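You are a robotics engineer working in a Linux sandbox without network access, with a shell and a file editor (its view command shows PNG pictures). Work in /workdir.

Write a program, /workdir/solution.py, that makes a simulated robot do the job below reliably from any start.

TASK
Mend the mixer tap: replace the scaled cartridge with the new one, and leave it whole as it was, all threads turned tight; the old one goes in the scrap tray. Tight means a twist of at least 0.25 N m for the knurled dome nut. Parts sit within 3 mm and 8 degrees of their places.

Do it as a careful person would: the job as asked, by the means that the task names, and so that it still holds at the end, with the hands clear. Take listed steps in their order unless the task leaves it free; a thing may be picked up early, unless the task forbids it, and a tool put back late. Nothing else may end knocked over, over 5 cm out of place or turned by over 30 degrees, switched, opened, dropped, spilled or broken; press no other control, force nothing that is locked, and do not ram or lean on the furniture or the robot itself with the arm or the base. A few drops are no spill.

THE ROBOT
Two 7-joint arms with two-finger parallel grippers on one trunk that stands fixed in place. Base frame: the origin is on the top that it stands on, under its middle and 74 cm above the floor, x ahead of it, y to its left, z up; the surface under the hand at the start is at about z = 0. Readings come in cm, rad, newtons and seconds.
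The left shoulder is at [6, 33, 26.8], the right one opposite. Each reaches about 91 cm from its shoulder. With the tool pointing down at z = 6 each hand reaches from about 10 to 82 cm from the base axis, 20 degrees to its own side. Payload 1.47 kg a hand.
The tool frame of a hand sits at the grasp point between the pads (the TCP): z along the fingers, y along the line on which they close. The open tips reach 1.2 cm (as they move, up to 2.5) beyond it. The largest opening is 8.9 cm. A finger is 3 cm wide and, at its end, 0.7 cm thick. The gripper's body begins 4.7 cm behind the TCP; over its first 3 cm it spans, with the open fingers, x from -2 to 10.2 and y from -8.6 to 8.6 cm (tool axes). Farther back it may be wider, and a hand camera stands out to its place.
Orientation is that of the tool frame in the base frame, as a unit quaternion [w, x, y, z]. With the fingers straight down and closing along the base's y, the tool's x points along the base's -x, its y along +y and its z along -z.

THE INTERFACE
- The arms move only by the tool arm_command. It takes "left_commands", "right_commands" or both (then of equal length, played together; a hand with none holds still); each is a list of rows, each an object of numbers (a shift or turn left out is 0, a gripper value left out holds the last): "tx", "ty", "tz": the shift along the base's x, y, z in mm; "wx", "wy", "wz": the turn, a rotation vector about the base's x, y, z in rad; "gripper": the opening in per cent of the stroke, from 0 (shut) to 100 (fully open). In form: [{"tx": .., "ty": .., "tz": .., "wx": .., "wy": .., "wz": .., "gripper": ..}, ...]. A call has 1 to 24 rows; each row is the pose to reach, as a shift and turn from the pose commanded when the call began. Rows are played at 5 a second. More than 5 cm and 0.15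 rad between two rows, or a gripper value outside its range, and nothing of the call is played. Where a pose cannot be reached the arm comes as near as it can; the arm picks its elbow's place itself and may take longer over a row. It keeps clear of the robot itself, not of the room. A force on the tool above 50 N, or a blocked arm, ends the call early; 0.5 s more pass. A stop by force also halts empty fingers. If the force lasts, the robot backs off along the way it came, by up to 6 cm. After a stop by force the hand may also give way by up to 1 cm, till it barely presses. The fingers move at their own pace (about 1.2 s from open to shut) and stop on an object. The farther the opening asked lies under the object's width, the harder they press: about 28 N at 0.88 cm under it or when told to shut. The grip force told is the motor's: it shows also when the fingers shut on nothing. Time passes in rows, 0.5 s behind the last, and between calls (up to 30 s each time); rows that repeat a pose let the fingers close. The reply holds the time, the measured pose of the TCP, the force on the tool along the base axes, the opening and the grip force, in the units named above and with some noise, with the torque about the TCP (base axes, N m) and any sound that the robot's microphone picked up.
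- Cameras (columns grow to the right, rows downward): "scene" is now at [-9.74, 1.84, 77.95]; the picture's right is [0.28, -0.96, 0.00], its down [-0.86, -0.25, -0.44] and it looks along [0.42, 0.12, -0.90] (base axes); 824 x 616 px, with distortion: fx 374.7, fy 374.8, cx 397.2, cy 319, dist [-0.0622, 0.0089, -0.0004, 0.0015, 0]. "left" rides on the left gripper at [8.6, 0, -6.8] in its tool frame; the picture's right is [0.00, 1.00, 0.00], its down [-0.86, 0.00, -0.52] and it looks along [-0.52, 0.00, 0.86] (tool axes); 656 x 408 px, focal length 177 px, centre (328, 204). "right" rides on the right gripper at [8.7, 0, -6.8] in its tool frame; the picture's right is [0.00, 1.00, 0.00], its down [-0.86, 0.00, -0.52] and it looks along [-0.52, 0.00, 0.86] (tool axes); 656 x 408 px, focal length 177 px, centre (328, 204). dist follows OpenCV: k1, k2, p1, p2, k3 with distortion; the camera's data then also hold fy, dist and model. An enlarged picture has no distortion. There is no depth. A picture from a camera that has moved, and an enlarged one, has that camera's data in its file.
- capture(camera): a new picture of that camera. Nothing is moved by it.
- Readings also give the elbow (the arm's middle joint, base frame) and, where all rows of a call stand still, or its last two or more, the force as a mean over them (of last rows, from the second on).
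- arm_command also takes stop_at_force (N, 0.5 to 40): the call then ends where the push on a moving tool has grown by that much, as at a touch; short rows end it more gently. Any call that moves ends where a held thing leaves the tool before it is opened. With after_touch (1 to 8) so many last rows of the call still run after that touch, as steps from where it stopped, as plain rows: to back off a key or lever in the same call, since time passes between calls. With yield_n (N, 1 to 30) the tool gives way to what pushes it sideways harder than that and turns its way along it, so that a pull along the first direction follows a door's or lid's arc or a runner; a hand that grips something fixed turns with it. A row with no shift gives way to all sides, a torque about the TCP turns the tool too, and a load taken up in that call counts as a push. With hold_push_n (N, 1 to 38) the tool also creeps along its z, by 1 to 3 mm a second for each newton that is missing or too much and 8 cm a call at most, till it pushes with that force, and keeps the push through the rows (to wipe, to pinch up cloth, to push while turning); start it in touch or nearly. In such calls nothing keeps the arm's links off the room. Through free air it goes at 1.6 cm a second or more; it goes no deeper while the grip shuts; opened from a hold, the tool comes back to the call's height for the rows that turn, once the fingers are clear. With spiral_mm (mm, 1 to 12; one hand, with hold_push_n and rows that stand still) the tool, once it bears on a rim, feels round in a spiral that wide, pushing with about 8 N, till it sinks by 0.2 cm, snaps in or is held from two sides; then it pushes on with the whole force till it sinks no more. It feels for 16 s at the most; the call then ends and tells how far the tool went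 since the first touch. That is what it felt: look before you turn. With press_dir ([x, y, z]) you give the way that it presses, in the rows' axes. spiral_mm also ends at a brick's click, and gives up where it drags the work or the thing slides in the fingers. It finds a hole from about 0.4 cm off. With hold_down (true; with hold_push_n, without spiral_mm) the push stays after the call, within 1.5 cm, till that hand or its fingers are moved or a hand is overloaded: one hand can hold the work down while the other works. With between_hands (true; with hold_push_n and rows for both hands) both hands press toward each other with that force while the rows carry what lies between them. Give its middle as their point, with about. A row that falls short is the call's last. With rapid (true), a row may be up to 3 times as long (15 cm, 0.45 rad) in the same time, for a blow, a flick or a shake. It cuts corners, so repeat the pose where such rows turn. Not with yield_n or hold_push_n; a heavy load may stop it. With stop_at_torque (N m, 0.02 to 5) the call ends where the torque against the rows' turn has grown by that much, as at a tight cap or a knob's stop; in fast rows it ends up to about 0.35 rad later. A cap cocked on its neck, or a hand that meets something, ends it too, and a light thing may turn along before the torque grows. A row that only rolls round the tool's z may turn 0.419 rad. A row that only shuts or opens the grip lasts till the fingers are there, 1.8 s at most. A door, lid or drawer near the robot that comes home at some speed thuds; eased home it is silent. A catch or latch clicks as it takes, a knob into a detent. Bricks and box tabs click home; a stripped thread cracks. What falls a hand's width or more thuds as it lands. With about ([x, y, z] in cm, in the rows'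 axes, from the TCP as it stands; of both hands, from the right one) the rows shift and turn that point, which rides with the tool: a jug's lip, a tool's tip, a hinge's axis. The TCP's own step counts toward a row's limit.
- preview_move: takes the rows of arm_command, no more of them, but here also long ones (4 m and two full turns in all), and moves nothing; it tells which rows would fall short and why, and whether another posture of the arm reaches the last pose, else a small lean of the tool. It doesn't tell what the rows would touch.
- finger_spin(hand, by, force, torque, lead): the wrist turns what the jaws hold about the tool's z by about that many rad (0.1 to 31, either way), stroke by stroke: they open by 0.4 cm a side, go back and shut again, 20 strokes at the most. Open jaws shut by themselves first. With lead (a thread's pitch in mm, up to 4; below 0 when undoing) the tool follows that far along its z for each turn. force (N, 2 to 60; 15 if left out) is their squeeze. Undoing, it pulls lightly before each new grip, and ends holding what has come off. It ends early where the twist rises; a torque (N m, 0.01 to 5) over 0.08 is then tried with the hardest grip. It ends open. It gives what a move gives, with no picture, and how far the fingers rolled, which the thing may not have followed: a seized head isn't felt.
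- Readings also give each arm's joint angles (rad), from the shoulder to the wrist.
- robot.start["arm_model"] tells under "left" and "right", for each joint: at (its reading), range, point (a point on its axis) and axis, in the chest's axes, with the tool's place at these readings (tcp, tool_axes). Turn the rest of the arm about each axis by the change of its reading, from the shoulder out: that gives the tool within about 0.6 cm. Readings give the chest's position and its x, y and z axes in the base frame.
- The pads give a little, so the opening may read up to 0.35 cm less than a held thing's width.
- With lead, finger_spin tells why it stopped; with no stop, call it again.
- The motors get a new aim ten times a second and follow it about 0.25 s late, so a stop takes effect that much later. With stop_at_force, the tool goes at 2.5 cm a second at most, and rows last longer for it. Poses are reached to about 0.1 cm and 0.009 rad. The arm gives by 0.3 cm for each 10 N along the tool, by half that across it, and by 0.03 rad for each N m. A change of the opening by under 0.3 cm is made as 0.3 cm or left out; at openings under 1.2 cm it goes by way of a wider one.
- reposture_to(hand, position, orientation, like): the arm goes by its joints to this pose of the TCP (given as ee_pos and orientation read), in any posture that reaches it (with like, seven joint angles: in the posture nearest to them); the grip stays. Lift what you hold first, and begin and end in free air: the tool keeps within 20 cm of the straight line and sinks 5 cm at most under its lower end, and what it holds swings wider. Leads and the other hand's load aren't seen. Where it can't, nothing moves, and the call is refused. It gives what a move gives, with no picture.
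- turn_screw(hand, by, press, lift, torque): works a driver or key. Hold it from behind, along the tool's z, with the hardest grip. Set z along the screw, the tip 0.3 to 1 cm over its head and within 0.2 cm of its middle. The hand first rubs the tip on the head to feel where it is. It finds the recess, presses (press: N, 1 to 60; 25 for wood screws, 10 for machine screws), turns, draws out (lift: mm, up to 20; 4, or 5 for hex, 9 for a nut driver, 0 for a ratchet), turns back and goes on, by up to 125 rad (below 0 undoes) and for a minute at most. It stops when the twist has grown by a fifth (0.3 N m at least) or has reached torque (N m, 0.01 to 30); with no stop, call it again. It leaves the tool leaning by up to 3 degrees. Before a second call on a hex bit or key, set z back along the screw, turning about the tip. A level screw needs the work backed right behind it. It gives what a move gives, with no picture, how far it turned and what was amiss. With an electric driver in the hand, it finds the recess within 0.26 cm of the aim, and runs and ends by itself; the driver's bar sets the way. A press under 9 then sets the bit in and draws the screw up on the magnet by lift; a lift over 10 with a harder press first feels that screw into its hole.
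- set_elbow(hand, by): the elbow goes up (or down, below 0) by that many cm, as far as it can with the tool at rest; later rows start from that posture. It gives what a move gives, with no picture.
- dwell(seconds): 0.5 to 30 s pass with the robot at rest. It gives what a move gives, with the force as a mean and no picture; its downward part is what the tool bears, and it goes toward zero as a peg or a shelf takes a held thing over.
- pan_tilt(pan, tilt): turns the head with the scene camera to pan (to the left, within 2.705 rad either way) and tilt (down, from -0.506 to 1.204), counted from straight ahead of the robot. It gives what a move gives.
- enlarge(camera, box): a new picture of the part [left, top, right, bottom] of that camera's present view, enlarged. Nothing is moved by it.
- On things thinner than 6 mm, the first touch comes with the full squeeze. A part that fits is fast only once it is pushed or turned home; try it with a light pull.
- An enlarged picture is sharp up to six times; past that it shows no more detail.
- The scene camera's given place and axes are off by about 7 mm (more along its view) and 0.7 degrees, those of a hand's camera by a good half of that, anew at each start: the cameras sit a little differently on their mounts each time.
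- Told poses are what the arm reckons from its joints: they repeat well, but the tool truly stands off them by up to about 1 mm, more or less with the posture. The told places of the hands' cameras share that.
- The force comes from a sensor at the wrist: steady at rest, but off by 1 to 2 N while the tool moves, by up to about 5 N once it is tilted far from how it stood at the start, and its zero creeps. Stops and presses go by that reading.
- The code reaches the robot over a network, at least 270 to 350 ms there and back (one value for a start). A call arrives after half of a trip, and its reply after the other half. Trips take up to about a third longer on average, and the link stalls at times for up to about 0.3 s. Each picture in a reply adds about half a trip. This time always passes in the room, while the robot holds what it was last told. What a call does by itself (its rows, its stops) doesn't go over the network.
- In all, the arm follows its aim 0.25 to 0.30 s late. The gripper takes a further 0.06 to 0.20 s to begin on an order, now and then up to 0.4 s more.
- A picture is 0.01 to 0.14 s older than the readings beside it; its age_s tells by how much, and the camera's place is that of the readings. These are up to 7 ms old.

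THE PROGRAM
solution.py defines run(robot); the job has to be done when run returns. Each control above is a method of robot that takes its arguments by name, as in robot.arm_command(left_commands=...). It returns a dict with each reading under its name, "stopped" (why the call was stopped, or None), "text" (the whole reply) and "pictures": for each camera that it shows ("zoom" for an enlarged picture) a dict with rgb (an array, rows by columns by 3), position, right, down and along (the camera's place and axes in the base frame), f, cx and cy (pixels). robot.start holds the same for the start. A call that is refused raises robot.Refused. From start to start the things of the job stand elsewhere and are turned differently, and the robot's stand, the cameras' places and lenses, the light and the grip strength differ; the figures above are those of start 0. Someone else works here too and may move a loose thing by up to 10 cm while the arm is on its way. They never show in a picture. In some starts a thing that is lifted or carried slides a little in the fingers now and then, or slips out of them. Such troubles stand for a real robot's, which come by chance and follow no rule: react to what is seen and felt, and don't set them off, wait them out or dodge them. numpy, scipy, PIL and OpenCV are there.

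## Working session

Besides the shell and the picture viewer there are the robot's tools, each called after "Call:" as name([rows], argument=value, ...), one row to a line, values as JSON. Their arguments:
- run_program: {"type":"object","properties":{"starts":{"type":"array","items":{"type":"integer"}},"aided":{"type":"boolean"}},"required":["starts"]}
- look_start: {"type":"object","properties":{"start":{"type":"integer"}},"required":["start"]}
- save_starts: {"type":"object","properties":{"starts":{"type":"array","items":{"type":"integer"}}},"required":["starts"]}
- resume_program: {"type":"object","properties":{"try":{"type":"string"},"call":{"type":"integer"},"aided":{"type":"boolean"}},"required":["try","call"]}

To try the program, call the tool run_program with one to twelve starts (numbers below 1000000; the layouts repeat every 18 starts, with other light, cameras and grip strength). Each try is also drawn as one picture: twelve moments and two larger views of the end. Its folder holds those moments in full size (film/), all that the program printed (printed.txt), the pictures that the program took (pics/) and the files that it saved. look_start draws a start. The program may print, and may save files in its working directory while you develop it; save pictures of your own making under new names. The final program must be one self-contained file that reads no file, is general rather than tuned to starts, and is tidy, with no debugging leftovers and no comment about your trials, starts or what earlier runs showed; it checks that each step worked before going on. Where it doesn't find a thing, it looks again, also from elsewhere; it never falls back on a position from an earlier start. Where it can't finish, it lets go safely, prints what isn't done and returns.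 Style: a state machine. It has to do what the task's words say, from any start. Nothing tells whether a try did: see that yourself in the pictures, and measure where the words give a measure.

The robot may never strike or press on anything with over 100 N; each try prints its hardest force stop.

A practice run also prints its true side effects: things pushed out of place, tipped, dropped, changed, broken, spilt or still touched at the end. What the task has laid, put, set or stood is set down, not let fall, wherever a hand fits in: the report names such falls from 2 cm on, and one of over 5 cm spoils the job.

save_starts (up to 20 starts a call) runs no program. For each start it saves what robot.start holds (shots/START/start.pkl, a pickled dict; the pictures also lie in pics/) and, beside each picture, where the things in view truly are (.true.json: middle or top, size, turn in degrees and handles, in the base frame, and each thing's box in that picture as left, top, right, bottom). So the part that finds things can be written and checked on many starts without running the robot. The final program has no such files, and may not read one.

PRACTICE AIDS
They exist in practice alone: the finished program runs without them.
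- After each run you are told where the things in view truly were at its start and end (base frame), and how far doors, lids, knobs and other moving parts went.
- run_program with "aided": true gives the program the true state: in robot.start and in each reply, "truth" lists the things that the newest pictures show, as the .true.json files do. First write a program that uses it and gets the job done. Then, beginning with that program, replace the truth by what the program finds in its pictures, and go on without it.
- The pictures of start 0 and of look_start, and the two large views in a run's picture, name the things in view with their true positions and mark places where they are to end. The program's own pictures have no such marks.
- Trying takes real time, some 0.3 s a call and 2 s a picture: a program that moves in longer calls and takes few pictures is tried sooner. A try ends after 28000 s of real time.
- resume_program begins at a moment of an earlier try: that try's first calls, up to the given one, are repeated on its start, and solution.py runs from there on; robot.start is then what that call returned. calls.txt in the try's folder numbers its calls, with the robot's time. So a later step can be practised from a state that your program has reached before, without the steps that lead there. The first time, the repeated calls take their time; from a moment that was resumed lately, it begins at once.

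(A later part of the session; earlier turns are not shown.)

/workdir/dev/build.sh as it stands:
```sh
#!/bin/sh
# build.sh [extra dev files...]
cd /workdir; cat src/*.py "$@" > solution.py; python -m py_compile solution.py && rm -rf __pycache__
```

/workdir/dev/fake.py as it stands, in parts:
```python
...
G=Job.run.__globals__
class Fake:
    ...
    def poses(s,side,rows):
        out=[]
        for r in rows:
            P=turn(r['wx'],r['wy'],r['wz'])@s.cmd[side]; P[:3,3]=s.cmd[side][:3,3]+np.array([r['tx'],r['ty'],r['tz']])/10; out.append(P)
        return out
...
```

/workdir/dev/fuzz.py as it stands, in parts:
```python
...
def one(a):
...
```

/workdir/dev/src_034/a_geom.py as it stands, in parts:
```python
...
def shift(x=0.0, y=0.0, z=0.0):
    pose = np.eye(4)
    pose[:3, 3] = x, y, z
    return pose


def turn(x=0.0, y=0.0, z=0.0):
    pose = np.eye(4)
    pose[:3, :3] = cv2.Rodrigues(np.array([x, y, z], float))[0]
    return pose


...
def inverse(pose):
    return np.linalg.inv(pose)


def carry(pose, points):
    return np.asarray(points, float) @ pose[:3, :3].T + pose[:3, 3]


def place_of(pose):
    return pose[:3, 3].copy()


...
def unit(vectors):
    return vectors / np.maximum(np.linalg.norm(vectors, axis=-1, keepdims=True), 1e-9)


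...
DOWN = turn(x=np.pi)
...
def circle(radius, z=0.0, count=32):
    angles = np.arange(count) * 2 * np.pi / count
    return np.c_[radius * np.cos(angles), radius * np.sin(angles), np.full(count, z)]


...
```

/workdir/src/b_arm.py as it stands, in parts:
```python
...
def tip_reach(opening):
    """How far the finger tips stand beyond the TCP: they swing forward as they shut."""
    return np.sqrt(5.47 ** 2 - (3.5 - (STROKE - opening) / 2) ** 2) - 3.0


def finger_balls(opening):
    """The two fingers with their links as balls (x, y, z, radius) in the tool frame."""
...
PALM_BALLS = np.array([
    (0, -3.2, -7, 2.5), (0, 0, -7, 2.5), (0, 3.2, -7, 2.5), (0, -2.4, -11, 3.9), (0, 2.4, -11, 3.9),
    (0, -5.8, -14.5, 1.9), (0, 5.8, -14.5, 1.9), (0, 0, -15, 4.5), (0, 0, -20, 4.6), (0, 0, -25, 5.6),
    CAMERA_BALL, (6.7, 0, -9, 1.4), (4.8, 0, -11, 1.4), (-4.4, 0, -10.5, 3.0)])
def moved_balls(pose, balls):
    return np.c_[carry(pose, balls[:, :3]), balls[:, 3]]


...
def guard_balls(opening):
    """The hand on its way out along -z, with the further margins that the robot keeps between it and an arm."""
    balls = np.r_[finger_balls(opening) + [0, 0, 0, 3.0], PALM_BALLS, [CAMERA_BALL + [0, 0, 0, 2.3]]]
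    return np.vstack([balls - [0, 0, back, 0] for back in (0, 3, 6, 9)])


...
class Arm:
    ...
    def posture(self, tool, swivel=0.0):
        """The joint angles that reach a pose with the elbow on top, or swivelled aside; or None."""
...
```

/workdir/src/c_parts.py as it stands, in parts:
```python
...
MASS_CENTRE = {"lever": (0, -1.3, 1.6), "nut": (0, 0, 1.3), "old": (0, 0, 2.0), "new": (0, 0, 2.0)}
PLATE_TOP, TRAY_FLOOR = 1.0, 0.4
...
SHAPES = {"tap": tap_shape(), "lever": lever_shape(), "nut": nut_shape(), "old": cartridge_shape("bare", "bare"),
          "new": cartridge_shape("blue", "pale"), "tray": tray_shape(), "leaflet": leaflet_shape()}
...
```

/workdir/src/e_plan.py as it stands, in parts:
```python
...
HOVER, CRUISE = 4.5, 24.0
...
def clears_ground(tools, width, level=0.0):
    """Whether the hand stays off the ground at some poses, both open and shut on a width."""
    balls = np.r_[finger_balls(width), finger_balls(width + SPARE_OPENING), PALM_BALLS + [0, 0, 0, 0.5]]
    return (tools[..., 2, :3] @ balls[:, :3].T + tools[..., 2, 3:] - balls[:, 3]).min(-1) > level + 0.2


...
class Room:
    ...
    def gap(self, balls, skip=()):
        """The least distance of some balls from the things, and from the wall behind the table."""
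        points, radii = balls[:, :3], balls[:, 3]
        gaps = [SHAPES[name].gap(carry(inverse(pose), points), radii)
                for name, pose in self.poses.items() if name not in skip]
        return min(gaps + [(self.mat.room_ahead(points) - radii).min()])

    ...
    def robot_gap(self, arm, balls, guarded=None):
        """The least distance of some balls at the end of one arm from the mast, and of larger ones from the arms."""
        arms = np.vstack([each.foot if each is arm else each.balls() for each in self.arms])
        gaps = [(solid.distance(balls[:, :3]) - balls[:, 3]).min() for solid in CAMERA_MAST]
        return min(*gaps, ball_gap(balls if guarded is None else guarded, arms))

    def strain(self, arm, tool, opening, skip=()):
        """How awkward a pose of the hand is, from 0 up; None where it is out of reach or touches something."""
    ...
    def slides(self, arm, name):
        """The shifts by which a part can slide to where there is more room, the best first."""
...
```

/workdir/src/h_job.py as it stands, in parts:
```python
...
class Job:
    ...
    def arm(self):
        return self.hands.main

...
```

```bash
cd /workdir/dev; cat > z4.py <<'E'
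import sys
from fuzz import *
H=G['Hands']
def why(room,arm,tool,skip):
    f,p=moved_balls(tool,finger_balls(0)),moved_balls(tool,PALM_BALLS)
    for n,P in room.poses.items():
        if n in skip: continue
        if SHAPES[n].gap(carry(inverse(P),f[:,:3]),f[:,3])<.2: return 'finger '+n
        if SHAPES[n].gap(carry(inverse(P),p[:,:3]),p[:,3])<.7: return 'palm '+n
    if room.robot_gap(arm,np.r_[f,p],moved_balls(tool,guard_balls(0)))<-.8: return 'robot'
    if arm.posture(tool) is None: return 'posture'
    if room.strain(arm,tool,0,skip) is None: return 'other'
def shv(self,arm,name):
    room=self.room; P=room.poses[name]; T=inverse(room.poses['tap'])
    print(arm.side,name,'in tap frame',place_of(T@P),(T@P)[:3,2],'arm at',carry(T,arm.shoulder),{k:place_of(T@v) for k,v in room.poses.items()})
    for way in room.slides(arm,name):
        if np.linalg.norm(way)>5.1 and len(sys.argv)<3: continue
        pose, fingers = room.poses[name], finger_balls(0); C=Counter()
        centre, backs = carry(pose, MASS_CENTRE[name]), np.outer(np.arange(0, 12, 0.5), -unit(way))
        leans = np.vstack([np.zeros(3)] + [circle(lean, count=8) for lean in (0.4, 0.75, 1.05)])
        heights = sorted({max(level + 0.5, centre[2] - 1.3) for level in (0, PLATE_TOP)})
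        def is_free(tool): return SHAPES[name].gap(carry(inverse(pose) @ tool, fingers[:, :3]), fingers[:, 3]) > 0.4
        for lean, roll, height in itertools.product(leans, np.radians([90, -90, 0, 180]), heights):
            tool = turn(*lean) @ turn(z=np.arctan2(way[1], way[0]) + roll) @ DOWN @ shift(z=-tip_reach(0))
            tool = shift(*centre[:2], height - (moved_balls(tool, fingers) @ [0, 0, 1, -1]).min()) @ tool
            start = next(filter(is_free, (shift(*back) @ tool for back in backs)), tool)
            if start is tool or is_free(tool): C['nofree']+=1
            elif not clears_ground(start,0): C['ground']+=1
            else:
                r=[(s,why(room,arm,shift(*s*way)@start,[name])) for s in (0,.3,.6,1)]; r=[x for x in r if x[1]]
                C[str(r[0]) if r else 'hover '+str(why(room,arm,start@shift(z=-HOVER),[]))]+=1
        print('  way',T[:3,:3]@way,dict(C))
    if arm is not self.main: sys.exit()
    return False
H.shove=shv
one(('topple',int(sys.argv[1]),False))
E
(timeout 550 python z4.py 1 > f1.txt 2>&1 & timeout 550 python z4.py 28 > f2.txt 2>&1; wait; timeout 300 python z4.py 46 a > f3.txt 2>&1); cat f1.txt f2.txt f3.txt | cut -c1-420
```

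```text
left old in tap frame [ 0.72 -6.49  1.73] [ 0.32 -0.95  0.  ] arm at [-27.08 -12.37  26.8 ] {'leaflet': array([24.96,  1.63,  0.  ]), 'tray': array([ -0.71, -17.82,   0.  ]), 'new': array([-11.67,  -6.43,   0.  ]), 'tap': array([-0.,  0.,  0.]), 'lever': array([ 2.07, 19.85,  0.  ]), 'nut': array([-15.77,  15.91,   0.  ]), 'old': array([ 0.72, -6.49,  1.73])}
  way [ 4.83 -1.29  0.  ] {"(0, 'finger tap')": 77, 'ground': 78, "(0, 'palm new')": 20, "(0, 'posture')": 3, "(0, 'palm tray')": 5, "(0, 'finger tray')": 12, 'nofree': 2, "(0, 'finger new')": 2, "(0, 'palm leaflet')": 1}
  way [ 3.54 -3.54  0.  ] {"(0, 'finger tap')": 82, 'ground': 92, "(0, 'palm tray')": 8, "(0, 'palm new')": 10, "(0, 'posture')": 2, "(0, 'palm leaflet')": 2, "(0, 'finger tray')": 4}
  way [ 2.41 -0.65  0.  ] {"(0, 'finger tap')": 77, 'ground': 78, "(0, 'palm new')": 20, "(0, 'posture')": 3, "(0, 'palm tray')": 5, "(0, 'finger tray')": 12, 'nofree': 2, "(0, 'finger new')": 2, "(0, 'palm leaflet')": 1}
right old in tap frame [ 0.72 -6.49  1.73] [ 0.32 -0.95  0.  ] arm at [ 19.59 -59.04  26.8 ] {'leaflet': array([24.96,  1.63,  0.  ]), 'tray': array([ -0.71, -17.82,   0.  ]), 'new': array([-11.67,  -6.43,   0.  ]), 'tap': array([-0.,  0.,  0.]), 'lever': array([ 2.07, 19.85,  0.  ]), 'nut': array([-15.77,  15.91,   0.  ]), 'old': array([ 0.72, -6.49,  1.73])}
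  way [ 4.83 -1.29  0.  ] {"(0, 'finger tap')": 77, 'ground': 78, "(0, 'palm new')": 20, "(0.3, 'finger tap')": 2, "(0, 'palm tray')": 5, "(0, 'robot')": 1, "(0, 'finger tray')": 12, 'nofree': 2, "(0, 'finger new')": 2, "(0, 'palm leaflet')": 1}
  way [ 3.54 -3.54  0.  ] {"(0, 'finger tap')": 82, 'ground': 92, "(0, 'palm tray')": 8, "(0, 'palm new')": 10, "(0, 'robot')": 2, "(0, 'palm leaflet')": 2, "(0, 'finger tray')": 4}
  way [ 2.41 -0.65  0.  ] {"(0, 'finger tap')": 77, 'ground': 78, "(0, 'palm new')": 20, "(0.6, 'finger tap')": 1, "(0.3, 'finger tap')": 1, "(0, 'palm tray')": 5, "(0, 'robot')": 1, "(0, 'finger tray')": 12, 'nofree': 2, "(0, 'finger new')": 2, "(0, 'palm leaflet')": 1}
right new in tap frame [ 2.47 -9.06  2.73] [-0.24  0.97  0.  ] arm at [-12.  -43.   26.8] {'leaflet': array([33.4,  0.8,  0. ]), 'tray': array([  6.3, -22. ,   0. ]), 'tap': array([0., 0., 0.]), 'lever': array([17.83,  3.87,  0.  ]), 'nut': array([ 8., 13.,  0.]), 'old': array([  6.3, -22. ,   0.4]), 'new': array([ 2.47, -9.06,  2.73])}
  way [ 4.33 -2.5   0.  ] {"(0, 'finger tap')": 161, "(0, 'palm tray')": 6, "(0, 'robot')": 13, 'ground': 16, "(0, 'palm tap')": 4}
  way [ 2.5  -4.33  0.  ] {"(0, 'finger tap')": 176, 'nofree': 8, 'ground': 16}
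  way [ 2.17 -1.25  0.  ] {"(0, 'finger tap')": 161, "(0, 'palm tray')": 6, "(0, 'robot')": 13, 'ground': 16, "(0, 'palm tap')": 4}
  way [2.5 0.  0. ] {"(0, 'finger tap')": 136, "(0, 'palm tray')": 15, "(0, 'palm tap')": 8, "(0, 'robot')": 17, 'ground': 24}
  way [2.17 1.25 0.  ] {"(0, 'finger tap')": 146, "(0, 'palm tray')": 26, 'ground': 16, "(0, 'palm tap')": 8, "(0, 'robot')": 4}
  way [5. 0. 0.] {"(0, 'finger tap')": 136, "(0, 'palm tray')": 15, "(0, 'palm tap')": 8, "(0, 'robot')": 17, 'ground': 24}
  way [4.33 2.5  0.  ] {"(0, 'finger tap')": 146, "(0, 'palm tray')": 26, 'ground': 16, "(0, 'palm tap')": 8, "(0, 'robot')": 4}
left new in tap frame [ 2.47 -9.06  2.73] [-0.24  0.97  0.  ] arm at [-12.   23.   26.8] {'leaflet': array([33.4,  0.8,  0. ]), 'tray': array([  6.3, -22. ,   0. ]), 'tap': array([0., 0., 0.]), 'lever': array([17.83,  3.87,  0.  ]), 'nut': array([ 8., 13.,  0.]), 'old': array([  6.3, -22. ,   0.4]), 'new': array([ 2.47, -9.06,  2.73])}
  way [ 4.33 -2.5   0.  ] {"(0, 'finger tap')": 161, "(0, 'palm tray')": 6, "(0, 'robot')": 13, 'ground': 16, "(0, 'palm tap')": 4}
  way [ 2.5  -4.33  0.  ] {"(0, 'finger tap')": 176, 'nofree': 8, 'ground': 16}
  way [ 2.17 -1.25  0.  ] {"(0, 'finger tap')": 161, "(0, 'palm tray')": 6, "(0, 'robot')": 13, 'ground': 16, "(0, 'palm tap')": 4}
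  way [2.5 0.  0. ] {"(0, 'finger tap')": 136, "(0, 'palm tray')": 15, "(0, 'palm tap')": 8, "(0, 'robot')": 17, 'ground': 24}
  way [2.17 1.25 0.  ] {"(0, 'finger tap')": 146, "(0, 'palm tray')": 26, 'ground': 16, "(0, 'palm tap')": 8, "(0, 'robot')": 4}
  way [5. 0. 0.] {"(0, 'finger tap')": 136, "(0, 'palm tray')": 15, "(0, 'palm tap')": 8, "(0, 'robot')": 17, 'ground': 24}
  way [4.33 2.5  0.  ] {"(0, 'finger tap')": 146, "(0, 'palm tray')": 26, 'ground': 16, "(0, 'palm tap')": 8, "(0, 'robot')": 4}
right new in tap frame [ -4.43 -10.94   1.73] [-0.14  0.99  0.  ] arm at [-12.  -43.   26.8] {'leaflet': array([33.4,  0.8,  0. ]), 'tray': array([  6.3, -22. ,   0. ]), 'tap': array([0., 0., 0.]), 'lever': array([17.83,  3.87,  0.  ]), 'nut': array([ 8., 13.,  0.]), 'old': array([  6.3, -22. ,   0.4]), 'new': array([ -4.43, -10.94,   1.73])}
  way [10.  0.  0.] {"(0, 'robot')": 56, "(0, 'palm tap')": 48, 'ground': 92, "(0, 'posture')": 1, "(0.3, 'palm tap')": 2, "(0, 'palm tray')": 1}
  way [ 3.75 -6.5   0.  ] {"(0, 'finger tap')": 46, "(0, 'palm tap')": 30, "(0, 'robot')": 38, 'ground': 76, "(0, 'posture')": 2, "(0.6, 'robot')": 1, 'nofree': 6, "(0.6, 'palm tap')": 1}
  way [ 5.   -8.66  0.  ] {"(0, 'finger tap')": 46, "(0, 'palm tap')": 30, "(0, 'robot')": 38, 'ground': 76, "(0, 'posture')": 2, "(0.3, 'robot')": 1, 'nofree': 6, "(0.6, 'palm tap')": 1}
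  way [ -0. -10.   0.] {"(0, 'finger tap')": 69, 'ground': 88, "(0, 'palm tap')": 10, "(0.3, 'robot')": 4, "(0, 'robot')": 22, 'nofree': 6, "(0.3, 'palm tap')": 1}
  way [ 8.66 -5.    0.  ] {"(0, 'finger tap')": 8, "(0, 'palm tap')": 49, "(0.3, 'finger tap')": 2, "(0, 'robot')": 58, 'ground': 80, "(0.3, 'palm tap')": 3}
left new in tap frame [ -4.43 -10.94   1.73] [-0.14  0.99  0.  ] arm at [-12.   23.   26.8] {'leaflet': array([33.4,  0.8,  0. ]), 'tray': array([  6.3, -22. ,   0. ]), 'tap': array([0., 0., 0.]), 'lever': array([17.83,  3.87,  0.  ]), 'nut': array([ 8., 13.,  0.]), 'old': array([  6.3, -22. ,   0.4]), 'new': array([ -4.43, -10.94,   1.73])}
  way [10.  0.  0.] {"(0, 'robot')": 56, "(0, 'palm tap')": 48, 'ground': 92, "(0.3, 'palm tap')": 3, "(0, 'palm tray')": 1}
  way [ 3.75 -6.5   0.  ] {"(0, 'finger tap')": 46, "(0, 'palm tap')": 30, "(0, 'robot')": 35, 'ground': 76, "(0.6, 'robot')": 2, 'nofree': 6, "(0, 'posture')": 5}
  way [ 5.   -8.66  0.  ] {"(0, 'finger tap')": 46, "(0, 'palm tap')": 30, "(0, 'robot')": 35, 'ground': 76, "(0.3, 'robot')": 2, 'nofree': 6, "(0, 'posture')": 5}
  way [ -0. -10.   0.] {"(0, 'finger tap')": 69, 'ground': 88, "(0, 'palm tap')": 10, "(0.3, 'robot')": 3, "(0, 'robot')": 19, 'nofree': 6, "(0, 'posture')": 5}
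  way [ 8.66 -5.    0.  ] {"(0, 'finger tap')": 8, "(0, 'palm tap')": 49, "(0.3, 'finger tap')": 2, "(0, 'robot')": 55, 'ground': 80, "(0, 'posture')": 6}
```

```bash
cd /workdir/dev; (python fake.py 0 1 2 3 4 5 6 7 8 > f1.txt & python fake.py 9 10 11 12 13 14 15 16 17 > f2.txt; wait); cat f1.txt f2.txt | sed 's/idle.*gap/gap/' | cut -c1-260; cd ..; dev/build.sh dev/hooks.py; awk 'length>120 {print FILENAME": "FNR": "length}' src/*.py
```

```text
0 right gap 6.0 sim 231s cpu 22s {'short': 0, 'swivel': 0.61, 'moves': 120, 'rep': 11, 'shots': 8, 'puts': 7, 'range1 1.4': -1.6, 'range-1 1.4': -1.6} ['The dome nut withstands 0.50 N m.', 'The tap is mended.'] []
1 left gap 6.0 sim 261s cpu 12s {'short': 0, 'swivel': 0.5, 'moves': 134, 'rep': 17, 'shots': 8, 'puts': 8, 'range1 5.0': 0.1, 'range-1 5.0': 0.1} ['The dome nut withstands 0.50 N m.', 'The tap is mended.'] []
2 right gap 6.0 sim 237s cpu 13s {'short': 0, 'swivel': 0.47, 'moves': 120, 'rep': 19, 'shots': 8, 'puts': 7, 'range1 4.8': -0.0, 'range-1 4.8': -0.0} ['The dome nut withstands 0.50 N m.', 'The tap is mended.'] []
3 right gap 6.0 sim 245s cpu 10s {'short': 0, 'swivel': 0.74, 'moves': 122, 'rep': 18, 'shots': 8, 'puts': 7, 'range1 5.0': 0.1, 'range-1 5.0': 0.1} ['The dome nut withstands 0.50 N m.', 'The tap is mended.'] []
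4 left gap 6.0 sim 271s cpu 13s {'short': 0, 'swivel': 0.68, 'moves': 134, 'rep': 20, 'shots': 8, 'puts': 8, 'range1 5.0': 0.1, 'range-1 5.0': 0.1} ['The dome nut withstands 0.50 N m.', 'The tap is mended.'] []
5 right gap 6.0 sim 237s cpu 18s {'short': 0, 'swivel': 0.65, 'moves': 121, 'rep': 17, 'shots': 8, 'puts': 7, 'range1 4.8': -0.0, 'range-1 4.8': -0.0} ['The dome nut withstands 0.50 N m.', 'The tap is mended.'] []
6 right gap 6.0 sim 248s cpu 10s {'short': 0, 'swivel': 0.59, 'moves': 122, 'rep': 17, 'shots': 8, 'puts': 7, 'range1 5.0': -0.3, 'range-1 5.0': -0.3} ['The dome nut withstands 0.50 N m.', 'The tap is mended.'] []
7 left gap 6.0 sim 237s cpu 10s {'short': 0, 'swivel': 0.55, 'moves': 121, 'rep': 15, 'shots': 8, 'puts': 7, 'range1 5.0': 0.1, 'range-1 5.0': 0.1} ['The dome nut withstands 0.50 N m.', 'The tap is mended.'] []
8 left gap 3.7 sim 241s cpu 10s {'short': 0, 'swivel': 0.5, 'moves': 120, 'rep': 18, 'shots': 8, 'puts': 7, 'range1 5.0': 0.1, 'range-1 5.0': 0.1} ['The dome nut withstands 0.50 N m.', 'The tap is mended.'] []
9 right gap 6.0 sim 236s cpu 10s {'short': 0, 'swivel': 0.63, 'moves': 121, 'rep': 17, 'shots': 8, 'puts': 7, 'range1 5.0': -0.1, 'range-1 5.0': -0.1} ['The dome nut withstands 0.50 N m.', 'The tap is mended.'] []
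10 right gap 6.0 sim 232s cpu 11s {'short': 0, 'swivel': 0.56, 'moves': 120, 'rep': 16, 'shots': 8, 'puts': 7, 'range1 4.8': 0.0, 'range-1 4.8': 0.0} ['The dome nut withstands 0.50 N m.', 'The tap is mended.'] []
11 right gap 6.0 sim 233s cpu 10s {'short': 0, 'swivel': 0.65, 'moves': 119, 'rep': 18, 'shots': 8, 'puts': 7, 'range1 5.0': -0.1, 'range-1 5.0': -0.1} ['The dome nut withstands 0.50 N m.', 'The tap is mended.'] []
12 right gap 6.0 sim 241s cpu 31s {'short': 0, 'swivel': 0.73, 'moves': 120, 'rep': 21, 'shots': 8, 'puts': 7, 'range1 4.8': 0.0, 'range-1 4.8': 0.0} ['The dome nut withstands 0.50 N m.', 'The tap is mended.'] []
13 right gap 6.0 sim 283s cpu 13s {'short': 0, 'swivel': 0.73, 'moves': 138, 'rep': 22, 'shots': 8, 'puts': 8, 'range1 5.0': -0.3, 'range-1 5.0': -0.3} ['The dome nut withstands 0.50 N m.', 'The tap is mended.'] []
14 right gap 6.0 sim 271s cpu 13s {'short': 0, 'swivel': 0.72, 'moves': 135, 'rep': 20, 'shots': 8, 'puts': 8, 'range1 5.0': 0.1, 'range-1 5.0': 0.1} ['The dome nut withstands 0.50 N m.', 'The tap is mended.'] []
15 right gap 3.7 sim 249s cpu 10s {'short': 0, 'swivel': 0.55, 'moves': 121, 'rep': 21, 'shots': 8, 'puts': 7, 'range1 5.0': 0.1, 'range-1 5.0': 0.1} ['The dome nut withstands 0.50 N m.', 'The tap is mended.'] []
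16 right gap 4.1 sim 238s cpu 14s {'short': 0, 'swivel': 0.53, 'moves': 121, 'rep': 18, 'shots': 8, 'puts': 7, 'range1 5.0': -0.1, 'range-1 5.0': -0.1} ['The dome nut withstands 0.50 N m.', 'The tap is mended.'] []
17 left gap 6.0 sim 241s cpu 9s {'short': 0, 'swivel': 0.63, 'moves': 120, 'rep': 20, 'shots': 8, 'puts': 7, 'range1 5.0': -0.5, 'range-1 5.0': -0.5} ['The dome nut withstands 0.50 N m.', 'The tap is mended.'] []
```

```bash
cd /workdir; ls; wc -l src/*.py solution.py; cat dev/build.sh; ls -d runs/* 2>/dev/null | tail -5; ps aux | grep python | head
```

```text
dev
pics
runs
shots
solution.py
src
start0
   234 src/a_geom.py
   273 src/b_arm.py
   115 src/c_parts.py
   428 src/d_vision.py
   368 src/e_plan.py
   170 src/f_eyes.py
   464 src/g_hands.py
   266 src/h_job.py
  2389 solution.py
  4707 total
#!/bin/sh
# build.sh [extra dev files...]
cd /workdir; cat src/*.py "$@" > solution.py; python -m py_compile solution.py && rm -rf __pycache__
runs/035_start311
runs/036_start13
runs/037_start13
runs/038_start13
runs/039_start13
agent    16177  0.0  0.0   4320  2652 ?        S    23:03   0:00 grep python
```

```bash
cd /workdir; cat src/g_hands.py
```

```text
# ---------------------------------------------------------------- handling

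TRIES = 12
MOST_PUSH = 40.0
GIVE = 0.013


class Hands:
    """What the arms can do: go about, look for things, take parts, set them down and press them."""

    def __init__(self, link, room, eyes):
        self.link, self.room, self.eyes = link, room, eyes
        self.main, self.missed = room.arms[0], []

    # going about

    def check(self, arm, stopped=None):
        """Raises a setback where the load has gone or a move met something."""
        if arm.held and (arm.opening < arm.hold.width - 0.55 or "left the tool" in (stopped or "")):
            name = arm.held
            self.link.call("dwell", seconds=2.0)
            if arm.opening < 0.4:
                self.room.last_seen[name], arm.held, arm.hold = arm.load_pose, None, None
                raise Setback(f"the {NAMES[name]} slipped out of the fingers")
            arm.hold = arm.hold._replace(width=arm.opening, square=False)
            raise Setback(f"the {NAMES[name]} shifted in the fingers")
        if stopped:
            raise Setback(f"a move was stopped: {stopped}")

    def move(self, arm, goal, step=3.0, **options):
        self.check(arm, arm.line(goal, step, **options))

    def feel(self, arm, goal, force, step=0.3):
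        """Moves slowly toward a pose; tells whether something was met on the way."""
        stopped = arm.line(goal, step, stop_at_force=force)
        met = "as much as was asked" in (stopped or "")
        self.check(arm, None if met else stopped)
        return met

    def settle(self, arm, joints=None):
        gap = self.room.gap(moved_balls(arm.aim, arm.end_balls(arm.opening)))
        arm.settle(np.clip(gap / 2, 0.15, 1.5), joints)
        self.check(arm)

    def travel(self, arm, goal, opening=None, then=()):
        """Takes a hand to a pose, if there is a clear way and it can then go on to some more poses."""
        for turning in ((0, 1), (0.5, 1), (0, 0.5)):
            legs = self.room.path(arm, goal, max(arm.opening, opening or 0), turning)
            if legs is not None and arm.can_follow(legs[0] + legs[1], opening, then):
                break
        else:
            return False
        for leg in legs:
            while stage := self.room.stage(arm, leg):
                self.check(arm, arm.play(stage, opening))
                self.settle(arm)
                leg = leg[len(stage):]
        if apart(arm.pose, goal)[0] > 0.5:
            raise Setback("the arm fell short of its goal")
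        return True

    def travel_to_any(self, arm, goals, opening=None):
        return any(self.travel(arm, goal, opening) for goal in itertools.islice(goals, TRIES))

    def back_away(self, arm):
        """Shifts or rolls a low hand that cannot be raised to where it can."""
        exits = self.room.exits(arm) if arm.aim[2, 3] < CRUISE else []
        for tool in exits[:2 * TRIES]:
            if arm.can_follow([tool, raised(tool)]):
                if not alike(tool, arm.aim, 0.01, 0.01):
                    arm.line(tool, 1.0, stop_at_force=5)
                return

    def retire(self, arm, places):
        """Takes an arm up and out of the way of work at some places."""
        for tool, joints in self.room.retreats(arm, places)[:TRIES]:
            if self.travel(arm, tool, STROKE):
                self.settle(arm, joints)
                return

    # looking

    def go_look(self, arm, points, rolls, stand):
        """Brings a hand's camera to where it sees some points, at one of some rolls and near a stand from them."""
        centre, hidden = points.mean(0) * [1, 1, 0], self.room.hider(without=arm)
        options = []
        for (rank, roll), change in itertools.product(enumerate(rolls), grid((0, -6, 6, 14), (0, -6, 6), (0, 4, 9))):
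            tool = standing(*centre, arm.polar(centre)[1] + roll) @ shift(*change + stand) @ DOWN
            strain = self.room.strain(arm, tool, STROKE)
            if strain is not None and self.room.gap(moved_balls(tool, hand_balls(STROKE))) > 3:
                view = self.eyes.foreseen(arm.side, tool)
                seen = view.shows(view.project(points), 15) & ~hidden(view, points)
                options.append((strain + 8 * (1 - seen.mean()) + 0.2 * rank + 0.15 * np.linalg.norm(change), tool))
        return self.travel_to_any(arm, cheapest(options), STROKE)

    def outlooks(self, near):
        """Moves the cameras to one outlook after another, at first round a pose if there is one."""
        yield
        height = 28 if {"tap", "leaflet"} <= self.room.poses.keys() else 36
        other = self.room.other(self.main)
        areas = [] if near is None else [(self.main, place_of(near))]
        areas += [(arm, arm.shoulder + circle(32, count=6)[i]) for i in (0, 1, -1) for arm in (self.main, other)]
        for arm, centre in areas:
            self.link.call("pan_tilt", pan=float(np.arctan2(centre[1], centre[0] + 10)), tilt=1.1)
            for roll in (0.0, 2.0, -2.0):
                points = self.room.ground(centre + np.r_[circle(8, count=8), circle(16, count=8)], "tap")
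                if self.go_look(arm, points + [0, 0, 1.5], roll + np.array([0, 0.4, -0.4]), [10, 0, height]):
                    if height > 30:
                        self.room.mat.add(self.eyes.wide(arm.side))
                    yield
            if arm is other:
                self.retire(arm, [self.main.shoulder + [25, 0, 0], [25, 0, 0]])

    def inspect(self, name, pose, height):
        """What the working hand's camera shows of a thing near a pose, from a good place at some height."""
        points = carry(pose, SHAPES[name].points[::4])
        placed = self.go_look(self.main, points, np.radians([0, 45, -45, 90, -90, 135, -135]), [6, 0, height])
        merit, pose = self.eyes.examine(name, self.main.side, pose)
        return Sighting(merit if placed else 0.7 * merit, pose)

    def look_round(self, name, place, scans):
        """What the working hand's camera shows of a part near a place from several sides, or else in some scans."""
        points, closer = place + np.r_[circle(7, count=8), circle(2, count=8)], []
        for roll in (-2.0, 0.0, 2.0):
            if self.go_look(self.main, points, roll + np.array([0, 0.5, -0.5]), [4, 0, 25]):
                closer.append(self.eyes.scan(name, self.eyes.close_up(self.main.side, points, 1.5)))
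        searches = (closer + scans[::-1])[:3]
        swarm = Swarm(name, searches, place)
        single = self.eyes.examine(name, self.main.side, swarm.pose)
        if single.bears_out(swarm.pose):
            return Sighting(max(swarm.merit, single.merit) + 0.1, single.pose)
        return Sighting(swarm.merit * (len(searches) > 1), swarm.pose)

    def hunt(self, name, near):
        """Finds a lost part, however it lies: whatever shows that is not accounted for is looked at from all round."""
        middle, scans, tried = SHAPES[name].middle, [], []

        def fresh(place):
            return place is not None and all(np.linalg.norm((place - each)[:2]) > 3 for each in tried)

        for count, _ in enumerate(self.outlooks(near)):
            scans.append(self.eyes.scan(name, self.eyes.wide(self.main.side)))
            sighting, leads = self.eyes.seek(name, near), []
            if sighting.merit > FAINT and fresh(carry(sighting.pose, middle)):
                leads.append(carry(sighting.pose, middle))
                if (sighting := self.inspect(name, sighting.pose, 24)).merit > SURE:
                    return sighting.pose
            if count > 0:
                leads.append(self.eyes.oddest(scans[-4:], tried))
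            if count == 3:
                leads.append(place_of(self.room.seat("nut")))
            for place in filter(fresh, leads):
                sighting = self.look_round(name, place, scans)
                if sighting.merit > CREDIBLE:
                    return sighting.pose
                tried.append(place)
        raise Impasse(f"the {NAMES[name]} is nowhere to be seen")

    def search(self, name, near):
        """Looks for a thing everywhere and from many places."""
        self.back_away(self.main)
        if name in PARTS and self.main.side in self.eyes.calibrated:
            return self.hunt(name, near)
        for count, _ in enumerate(self.outlooks(near)):
            sighting = self.eyes.seek(name, near)
            if sighting.merit > max(CREDIBLE, 0.6 - 0.05 * count):
                return sighting.pose
        raise Impasse(f"the {NAMES[name]} is nowhere to be seen")

    def find(self, name, arm=None):
        """Measures a thing with an arm's camera where it should be, or else searches for it."""
        room = self.room
        expected = room.last_seen[name] = room.poses.pop(name, room.last_seen.get(name))
        self.note(name, self.eyes.examine(name, arm.side, expected) if arm else Sighting(0.0, expected), expected)

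    def look_at(self, name, height):
        """Takes the working hand to a good view of a thing, and measures it anew."""
        expected = self.room.poses[name]
        self.note(name, self.inspect(name, expected, height), expected)

    def note(self, name, sighting, expected):
        good = sighting.merit > CREDIBLE or sighting.bears_out(expected)
        self.room.poses[name] = sighting.pose if good else self.search(name, expected)

    def calibrate(self, arm, name):
        """Looks at the tap from all round with an arm's camera to learn how that is mounted; gives the tap's pose."""
        tap, shots = self.room.poses["tap"], []
        points = carry(tap, SHAPES[name].points[::3])
        for roll, stand in ((-1.9, (-2, 4, 23)), (-0.6, (5, -4, 25)), (0.6, (-2, -4, 23)), (1.9, (5, 4, 25))):
            if self.go_look(arm, points, roll + np.array([0, 0.3, -0.3, 0.6, -0.6]), stand):
                hidden = self.room.hider(*("tap", *PARTS) if name == "whole" else ["tap"])
                for area in (circle(8, 1.0), circle(3, SHAPES[name].corners[:, 2].max() - 1.5)):
                    shots.append((self.eyes.close_up(arm.side, carry(tap, area), 1.5), hidden))
        if len(shots) < 4:
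            raise Setback("the tap cannot be seen from enough sides")
        return self.eyes.calibrate(arm.side, SHAPES[name], shots)

    # taking

    def take(self, arm, name, rate):
        """Grips a part in the way that rates best, after a last look at it; tells whether there was a way."""
        for attempt in range(5):
            expected = self.room.poses[name]
            grips = self.room.grips(arm, name, expected, rate)
            for grip in itertools.islice((each for each in grips if self.untried(expected, each)), TRIES):
                tool = expected @ grip.tool
                if self.travel(arm, tool @ shift(z=-HOVER), grip.width + SPARE_OPENING, then=[tool]):
                    break
            else:
                return False
            seated = self.room.on_tap(name) and self.room.misfit(name).aside < 1e-6
            worth_a_look = attempt == 0 or (attempt == 1 and self.eyes.has_sight_of(arm, name))
            if worth_a_look and not seated and tilt_of(expected) < 0.45:
                self.find(name, arm)
            if alike(tool, self.room.poses[name] @ grip.tool, 0.6, 0.15) and apart(arm.aim, tool)[0] < HOVER + 1:
                self.close_on(arm, name, grip)
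                return True
        raise Setback(f"the {NAMES[name]} is not where it was seen")

    def untried(self, pose, grip):
        """Whether a grip is a square one, or unlike those that have missed."""
        return grip.square or not any(alike(pose @ grip.tool, tool, 1.0, 0.3) for tool in self.missed)

    def close_on(self, arm, name, grip):
        tool = self.room.poses[name] @ grip.tool
        self.move(arm, tool @ shift(z=-HOVER))
        met = self.feel(arm, tool, 6, step=1.0) and apart(arm.pose, tool)[0] > 0.25
        if not met:
            arm.grip(0)
        self.room.last_seen[name] = self.room.poses.pop(name)
        if met or not -0.4 < arm.opening - grip.width < (0.4 if grip.square else 0.6):
            self.missed.append(tool)
            arm.grip(grip.width + SPARE_OPENING)
            self.move(arm, tool @ shift(z=-HOVER))
            raise Setback(f"the fingers missed the {NAMES[name]}")
        arm.held, arm.hold = name, grip

    def lift(self, arm):
        """Raises the load, gently while it is on the tap."""
        name, pose = arm.held, arm.load_pose
        rise = CLEAR_HEIGHT[name] + 0.5 - pose[2, 3] if self.room.over_tap(pose) else 0.0
        if rise > 0 and self.feel(arm, shift(z=rise) @ arm.aim, 10 if name == "nut" else MOST_PUSH):
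            raise Setback(f"the {NAMES[name]} does not come off")
        self.move(arm, shift(z=1.0 if rise > 0 else 2.5) @ arm.aim, 1.0)

    # setting down

    def bring_over(self, arm, options, height):
        """Carries the load to some height over the best of some (strain, pose) within reach; gives that pose."""
        ranked = enumerate(itertools.islice(options, 3 * TRIES))
        for pose in cheapest((strain + 0.1 * rank, pose) for rank, (strain, pose) in ranked)[:TRIES]:
            tool = pose @ arm.hold.tool
            back = tool @ shift(z=-HOVER)
            if self.travel(arm, shift(z=height) @ tool, then=[tool, back, raised(back)]):
                return pose
        raise Setback(f"there is no way to bring the {NAMES[arm.held]} to its place")

    def lower(self, arm, pose, free):
        """Lowers the load to a pose till it touches, by feel from some height on; gives the height that is left."""
        seen = self.eyes.measure_load(arm)
        tool = pose @ arm.hold.tool
        self.move(arm, shift(z=max(free, arm.aim[2, 3] - tool[2, 3])) @ tool)
        if seen:
            self.move(arm, shift(z=free) @ tool)
        self.feel(arm, shift(z=-1.0) @ tool, 4)
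        return arm.pose[2, 3] - tool[2, 3]

    def release(self, arm):
        """Opens the fingers and draws the hand back."""
        name, opening = arm.held, arm.opening + SPARE_OPENING
        self.room.poses[name], arm.held, arm.hold = arm.load_pose, None, None
        arm.grip(opening)
        self.move(arm, arm.aim @ shift(z=-HOVER), 1.5)

    def set_down(self, arm, pose, slack):
        """Lets the load go where it touches, if that is no higher over a pose than some slack."""
        name = arm.held
        if self.lower(arm, pose, 1.2 if arm.hold.square else slack + 0.4) > slack:
            raise Setback(f"something is in the way of the {NAMES[name]}")
        self.release(arm)
        self.find(name, arm)

    def park(self, arm, erect=True):
        """Sets the load on a bare place where the working hand can take it: as upright as can be, or as it lies."""
        name, grip = arm.held, arm.hold
        upright, level = stance(name, grip), level_stance(name, arm.load_pose)
        keep_level = upright is None or (not erect and clears_ground(level @ grip.tool, grip.width))
        pose = level if keep_level else upright
        spots = self.room.free_spots(arm, name, self.main)
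        for _ in range(4):
            options = self.room.placings(arm, name, grip, pose, spots, 2.5)
            placed = self.bring_over(arm, ((strain + self.outlay(name, each), each) for strain, each in options), 7.5)
            under = carry(placed, SHAPES[name].corners[::3]) * [1, 1, 0]
            if self.eyes.shows_mat(arm.side, (under[:, None] + circle(1.5, count=4)).reshape(-1, 3)):
                self.set_down(arm, placed, 3.0)
                return
            spots = [spot for spot in spots if np.linalg.norm(spot[:2] - placed[:2, 3]) > 10]
        raise Setback(f"there is no bare place for the {NAMES[name]}")

    # getting a part into the right grip

    def outlay(self, name, pose):
        """What it would cost the working hand to right a part that is left lying at a pose."""
        if tilt_of(pose) < LYING:
            return 0.0
        grip = next(self.room.grips(self.main, name, pose, partial(righting_cost, name)), None)
        return 50.0 if grip is None else righting_cost(name, grip)

    def fetch(self, name, rate):
        """Takes a part up in the working hand, after standing it elsewhere or otherwise as long as no grip rates."""
        for _ in range(6):
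            if self.take(self.main, name, rate):
                self.lift(self.main)
                return
            self.rearrange(name)
        raise Setback(f"the {NAMES[name]} cannot be got into the right grip")

    def rearrange(self, name):
        """Gets a part to stand more upright or more in the open, with whichever hand can."""
        for action in (self.restand, self.shove):
            if action(self.main, name) or self.with_other_hand(action, name):
                if name not in self.room.poses:
                    self.find(name)
                return
        raise Setback(f"the {NAMES[name]} lies where no hand can get at it")

    def with_other_hand(self, action, name):
        other, place = self.room.other(self.main), place_of(self.room.poses[name])
        self.retire(self.main, [place_of(self.room.poses["tap"]), place])
        try:
            if other.side not in self.eyes.calibrated:
                self.calibrate(other, "tap")
            return action(other, name)
        finally:
            if not other.held:
                self.make_way(other, place)

    def make_way(self, arm, *places):
        """Takes an arm away from all the things, and from some more places."""
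        self.retire(arm, [*places, *map(place_of, self.room.poses.values())])

    def restand(self, arm, name):
        """Takes a part and parks it as upright as can be; tells whether there was a way."""
        if not self.take(arm, name, partial(righting_cost, name)):
            return False
        self.lift(arm)
        self.park(arm)
        return True

    def shove(self, arm, name):
        """Pushes a part with the shut fingers to where there is more room; tells whether there was a way."""
        room = self.room
        for way in room.slides(arm, name):
            for start in itertools.islice(room.shoves(arm, name, way), 3):
                if self.travel(arm, start @ shift(z=-HOVER), 0, then=[start, shift(*way) @ start]):
                    room.last_seen[name] = shift(*way) @ room.poses.pop(name)
                    if not self.feel(arm, start, 6, step=1.0):
                        self.feel(arm, shift(*way) @ start, 10)
                    self.move(arm, arm.aim @ shift(z=-HOVER), 1.5)
                    return True
        return False

    # pressing

    def press(self, arm, enough):
        """Pushes down step by step, giving way sideways, till enough(push) holds or the push is as hard as is safe."""
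        zero, felt = arm.force_at_rest(), np.zeros(3)
        for _ in range(30):
            if enough(felt[2]) or felt[2] > MOST_PUSH:
                break
            sink = np.clip(0.03 * (MOST_PUSH + 2 - felt[2]), 0.05, 0.25 if arm.held else 0.12)
            self.check(arm, arm.play([shift(*GIVE * felt[:2], -sink) @ arm.aim] * 3))
            felt = arm.force - zero
        self.check(arm, arm.play([arm.pose] * 3))


# ---------------------------------------------------------------- turning the nut

PITCH, THREAD_LENGTH = 0.15, 0.6
MOST_TURNING = 45.0
SNUG_TWIST, ENOUGH_TWIST, FULL_TWIST = 0.1, 0.32, 0.42


class Strokes:
    """Turns the nut in the working hand by rolls of the wrist, following its thread, with a new grip for each roll."""

    def __init__(self, hands, way):
        self.hands, self.arm, self.way = hands, hands.main, way
        self.axis, self.opening, self.done, self.turned = self.arm.aim, self.arm.opening + 1.1, 0.0, 0.0
        self.first, self.last = -self.room_to_roll(-way), self.room_to_roll(way)

    def room_to_roll(self, way):
        arm, room, tools = self.arm, self.hands.room, []
        rolls = way * np.arange(0.2, 5.5, 0.2)
        rolled = [self.axis @ turn(z=-roll) for roll in rolls if abs(arm.roll(self.axis) + roll) < 2.55]
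        for tool, joints in zip(rolled, arm.course(rolled)):
            if room.strain(arm, tool, self.opening) is None or room.link_gap(arm, joints) < 0.3:
                break
            tools.append(tool)
        while tools and not arm.can_follow(tools, self.opening):
            del tools[-2:]
        return 0.2 * len(tools)

    def pose(self, done, turned):
        """The tool's pose when a stroke has gone so far, and the nut has been turned by so much in all."""
        rise = min(THREAD_LENGTH, turned * PITCH / (2 * np.pi))
        return shift(z=self.way * rise) @ self.axis @ turn(z=-self.way * done)

    def roll(self, goal, step, **options):
        """Rolls the wrist to a place in the stroke, with the nut if it is held; tells whether the twist stopped it."""
        if self.last - self.first < 0.55:
            raise Setback("the hand has no room to turn the dome nut")
        held, middle = bool(self.arm.held), (self.first + self.last) / 2
        gains = np.linspace(0, goal - self.done, 2 + int(abs(goal - self.done) / step))[1:]
        stopped = self.arm.play([self.pose(self.done + gain, self.turned + held * gain) for gain in gains], **options)
        done = middle + wrapped(self.way * (yaw_of(self.arm.aim) - yaw_of(self.axis)) - middle)
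        self.done, self.turned = done, self.turned + held * (done - self.done)
        if stopped == "out of reach":
            self.first, self.last = (self.first, done - 0.25) if gains[0] > 0 else (done + 0.25, self.last)
            return self.roll(np.clip(done, self.first, self.last), step)
        twisted = "torque grew" in (stopped or "")
        self.hands.check(self.arm, None if twisted else stopped)
        return twisted

    def grip_anew(self):
        arm, room, grip = self.arm, self.hands.room, self.arm.hold
        room.poses["nut"], arm.held, arm.hold = arm.load_pose, None, None
        arm.grip(self.opening)
        self.roll(self.first, 0.4)
        arm.grip(0)
        room.last_seen["nut"], arm.held, arm.hold = room.poses.pop("nut"), "nut", grip

    def undo(self):
        """Turns till a light pull, free of any side load, lifts the nut; tells whether it came to that."""
        arm = self.arm
        while self.turned < MOST_TURNING:
            self.roll(self.last, 0.4)
            self.hands.move(arm, shift(*GIVE * arm.force_at_rest()[:2]) @ arm.aim)
            if not self.hands.feel(arm, shift(z=1.0) @ arm.aim, 8, step=0.1):
                return True
            self.hands.move(arm, self.pose(self.done, self.turned))
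            self.grip_anew()
        return False

    def tighten(self):
        """Runs the nut down, then turns on in small steps till it is tight; gives the twist that it withstood."""
        zero = np.median([self.twist_at(self.done) for _ in range(3)])
        while self.turned < MOST_TURNING:
            twisted = self.roll(self.last, 0.07, stop_at_torque=0.2)
            if self.done > self.last - 0.35:
                self.grip_anew()
            elif twisted:
                twists = []
                while len(twists) < 3 or (SNUG_TWIST < np.median(twists[-3:]) < FULL_TWIST and len(twists) < 11):
                    twists.append(self.twist_at(self.done + 0.03) - zero)
                if (twist := np.median(twists[-5:] if len(twists) == 11 else twists[-3:])) > ENOUGH_TWIST:
                    return twist
        return 0.0

    def twist_at(self, goal):
        self.roll(goal, 0.1)
        return self.arm.reading("moment")[2]
```

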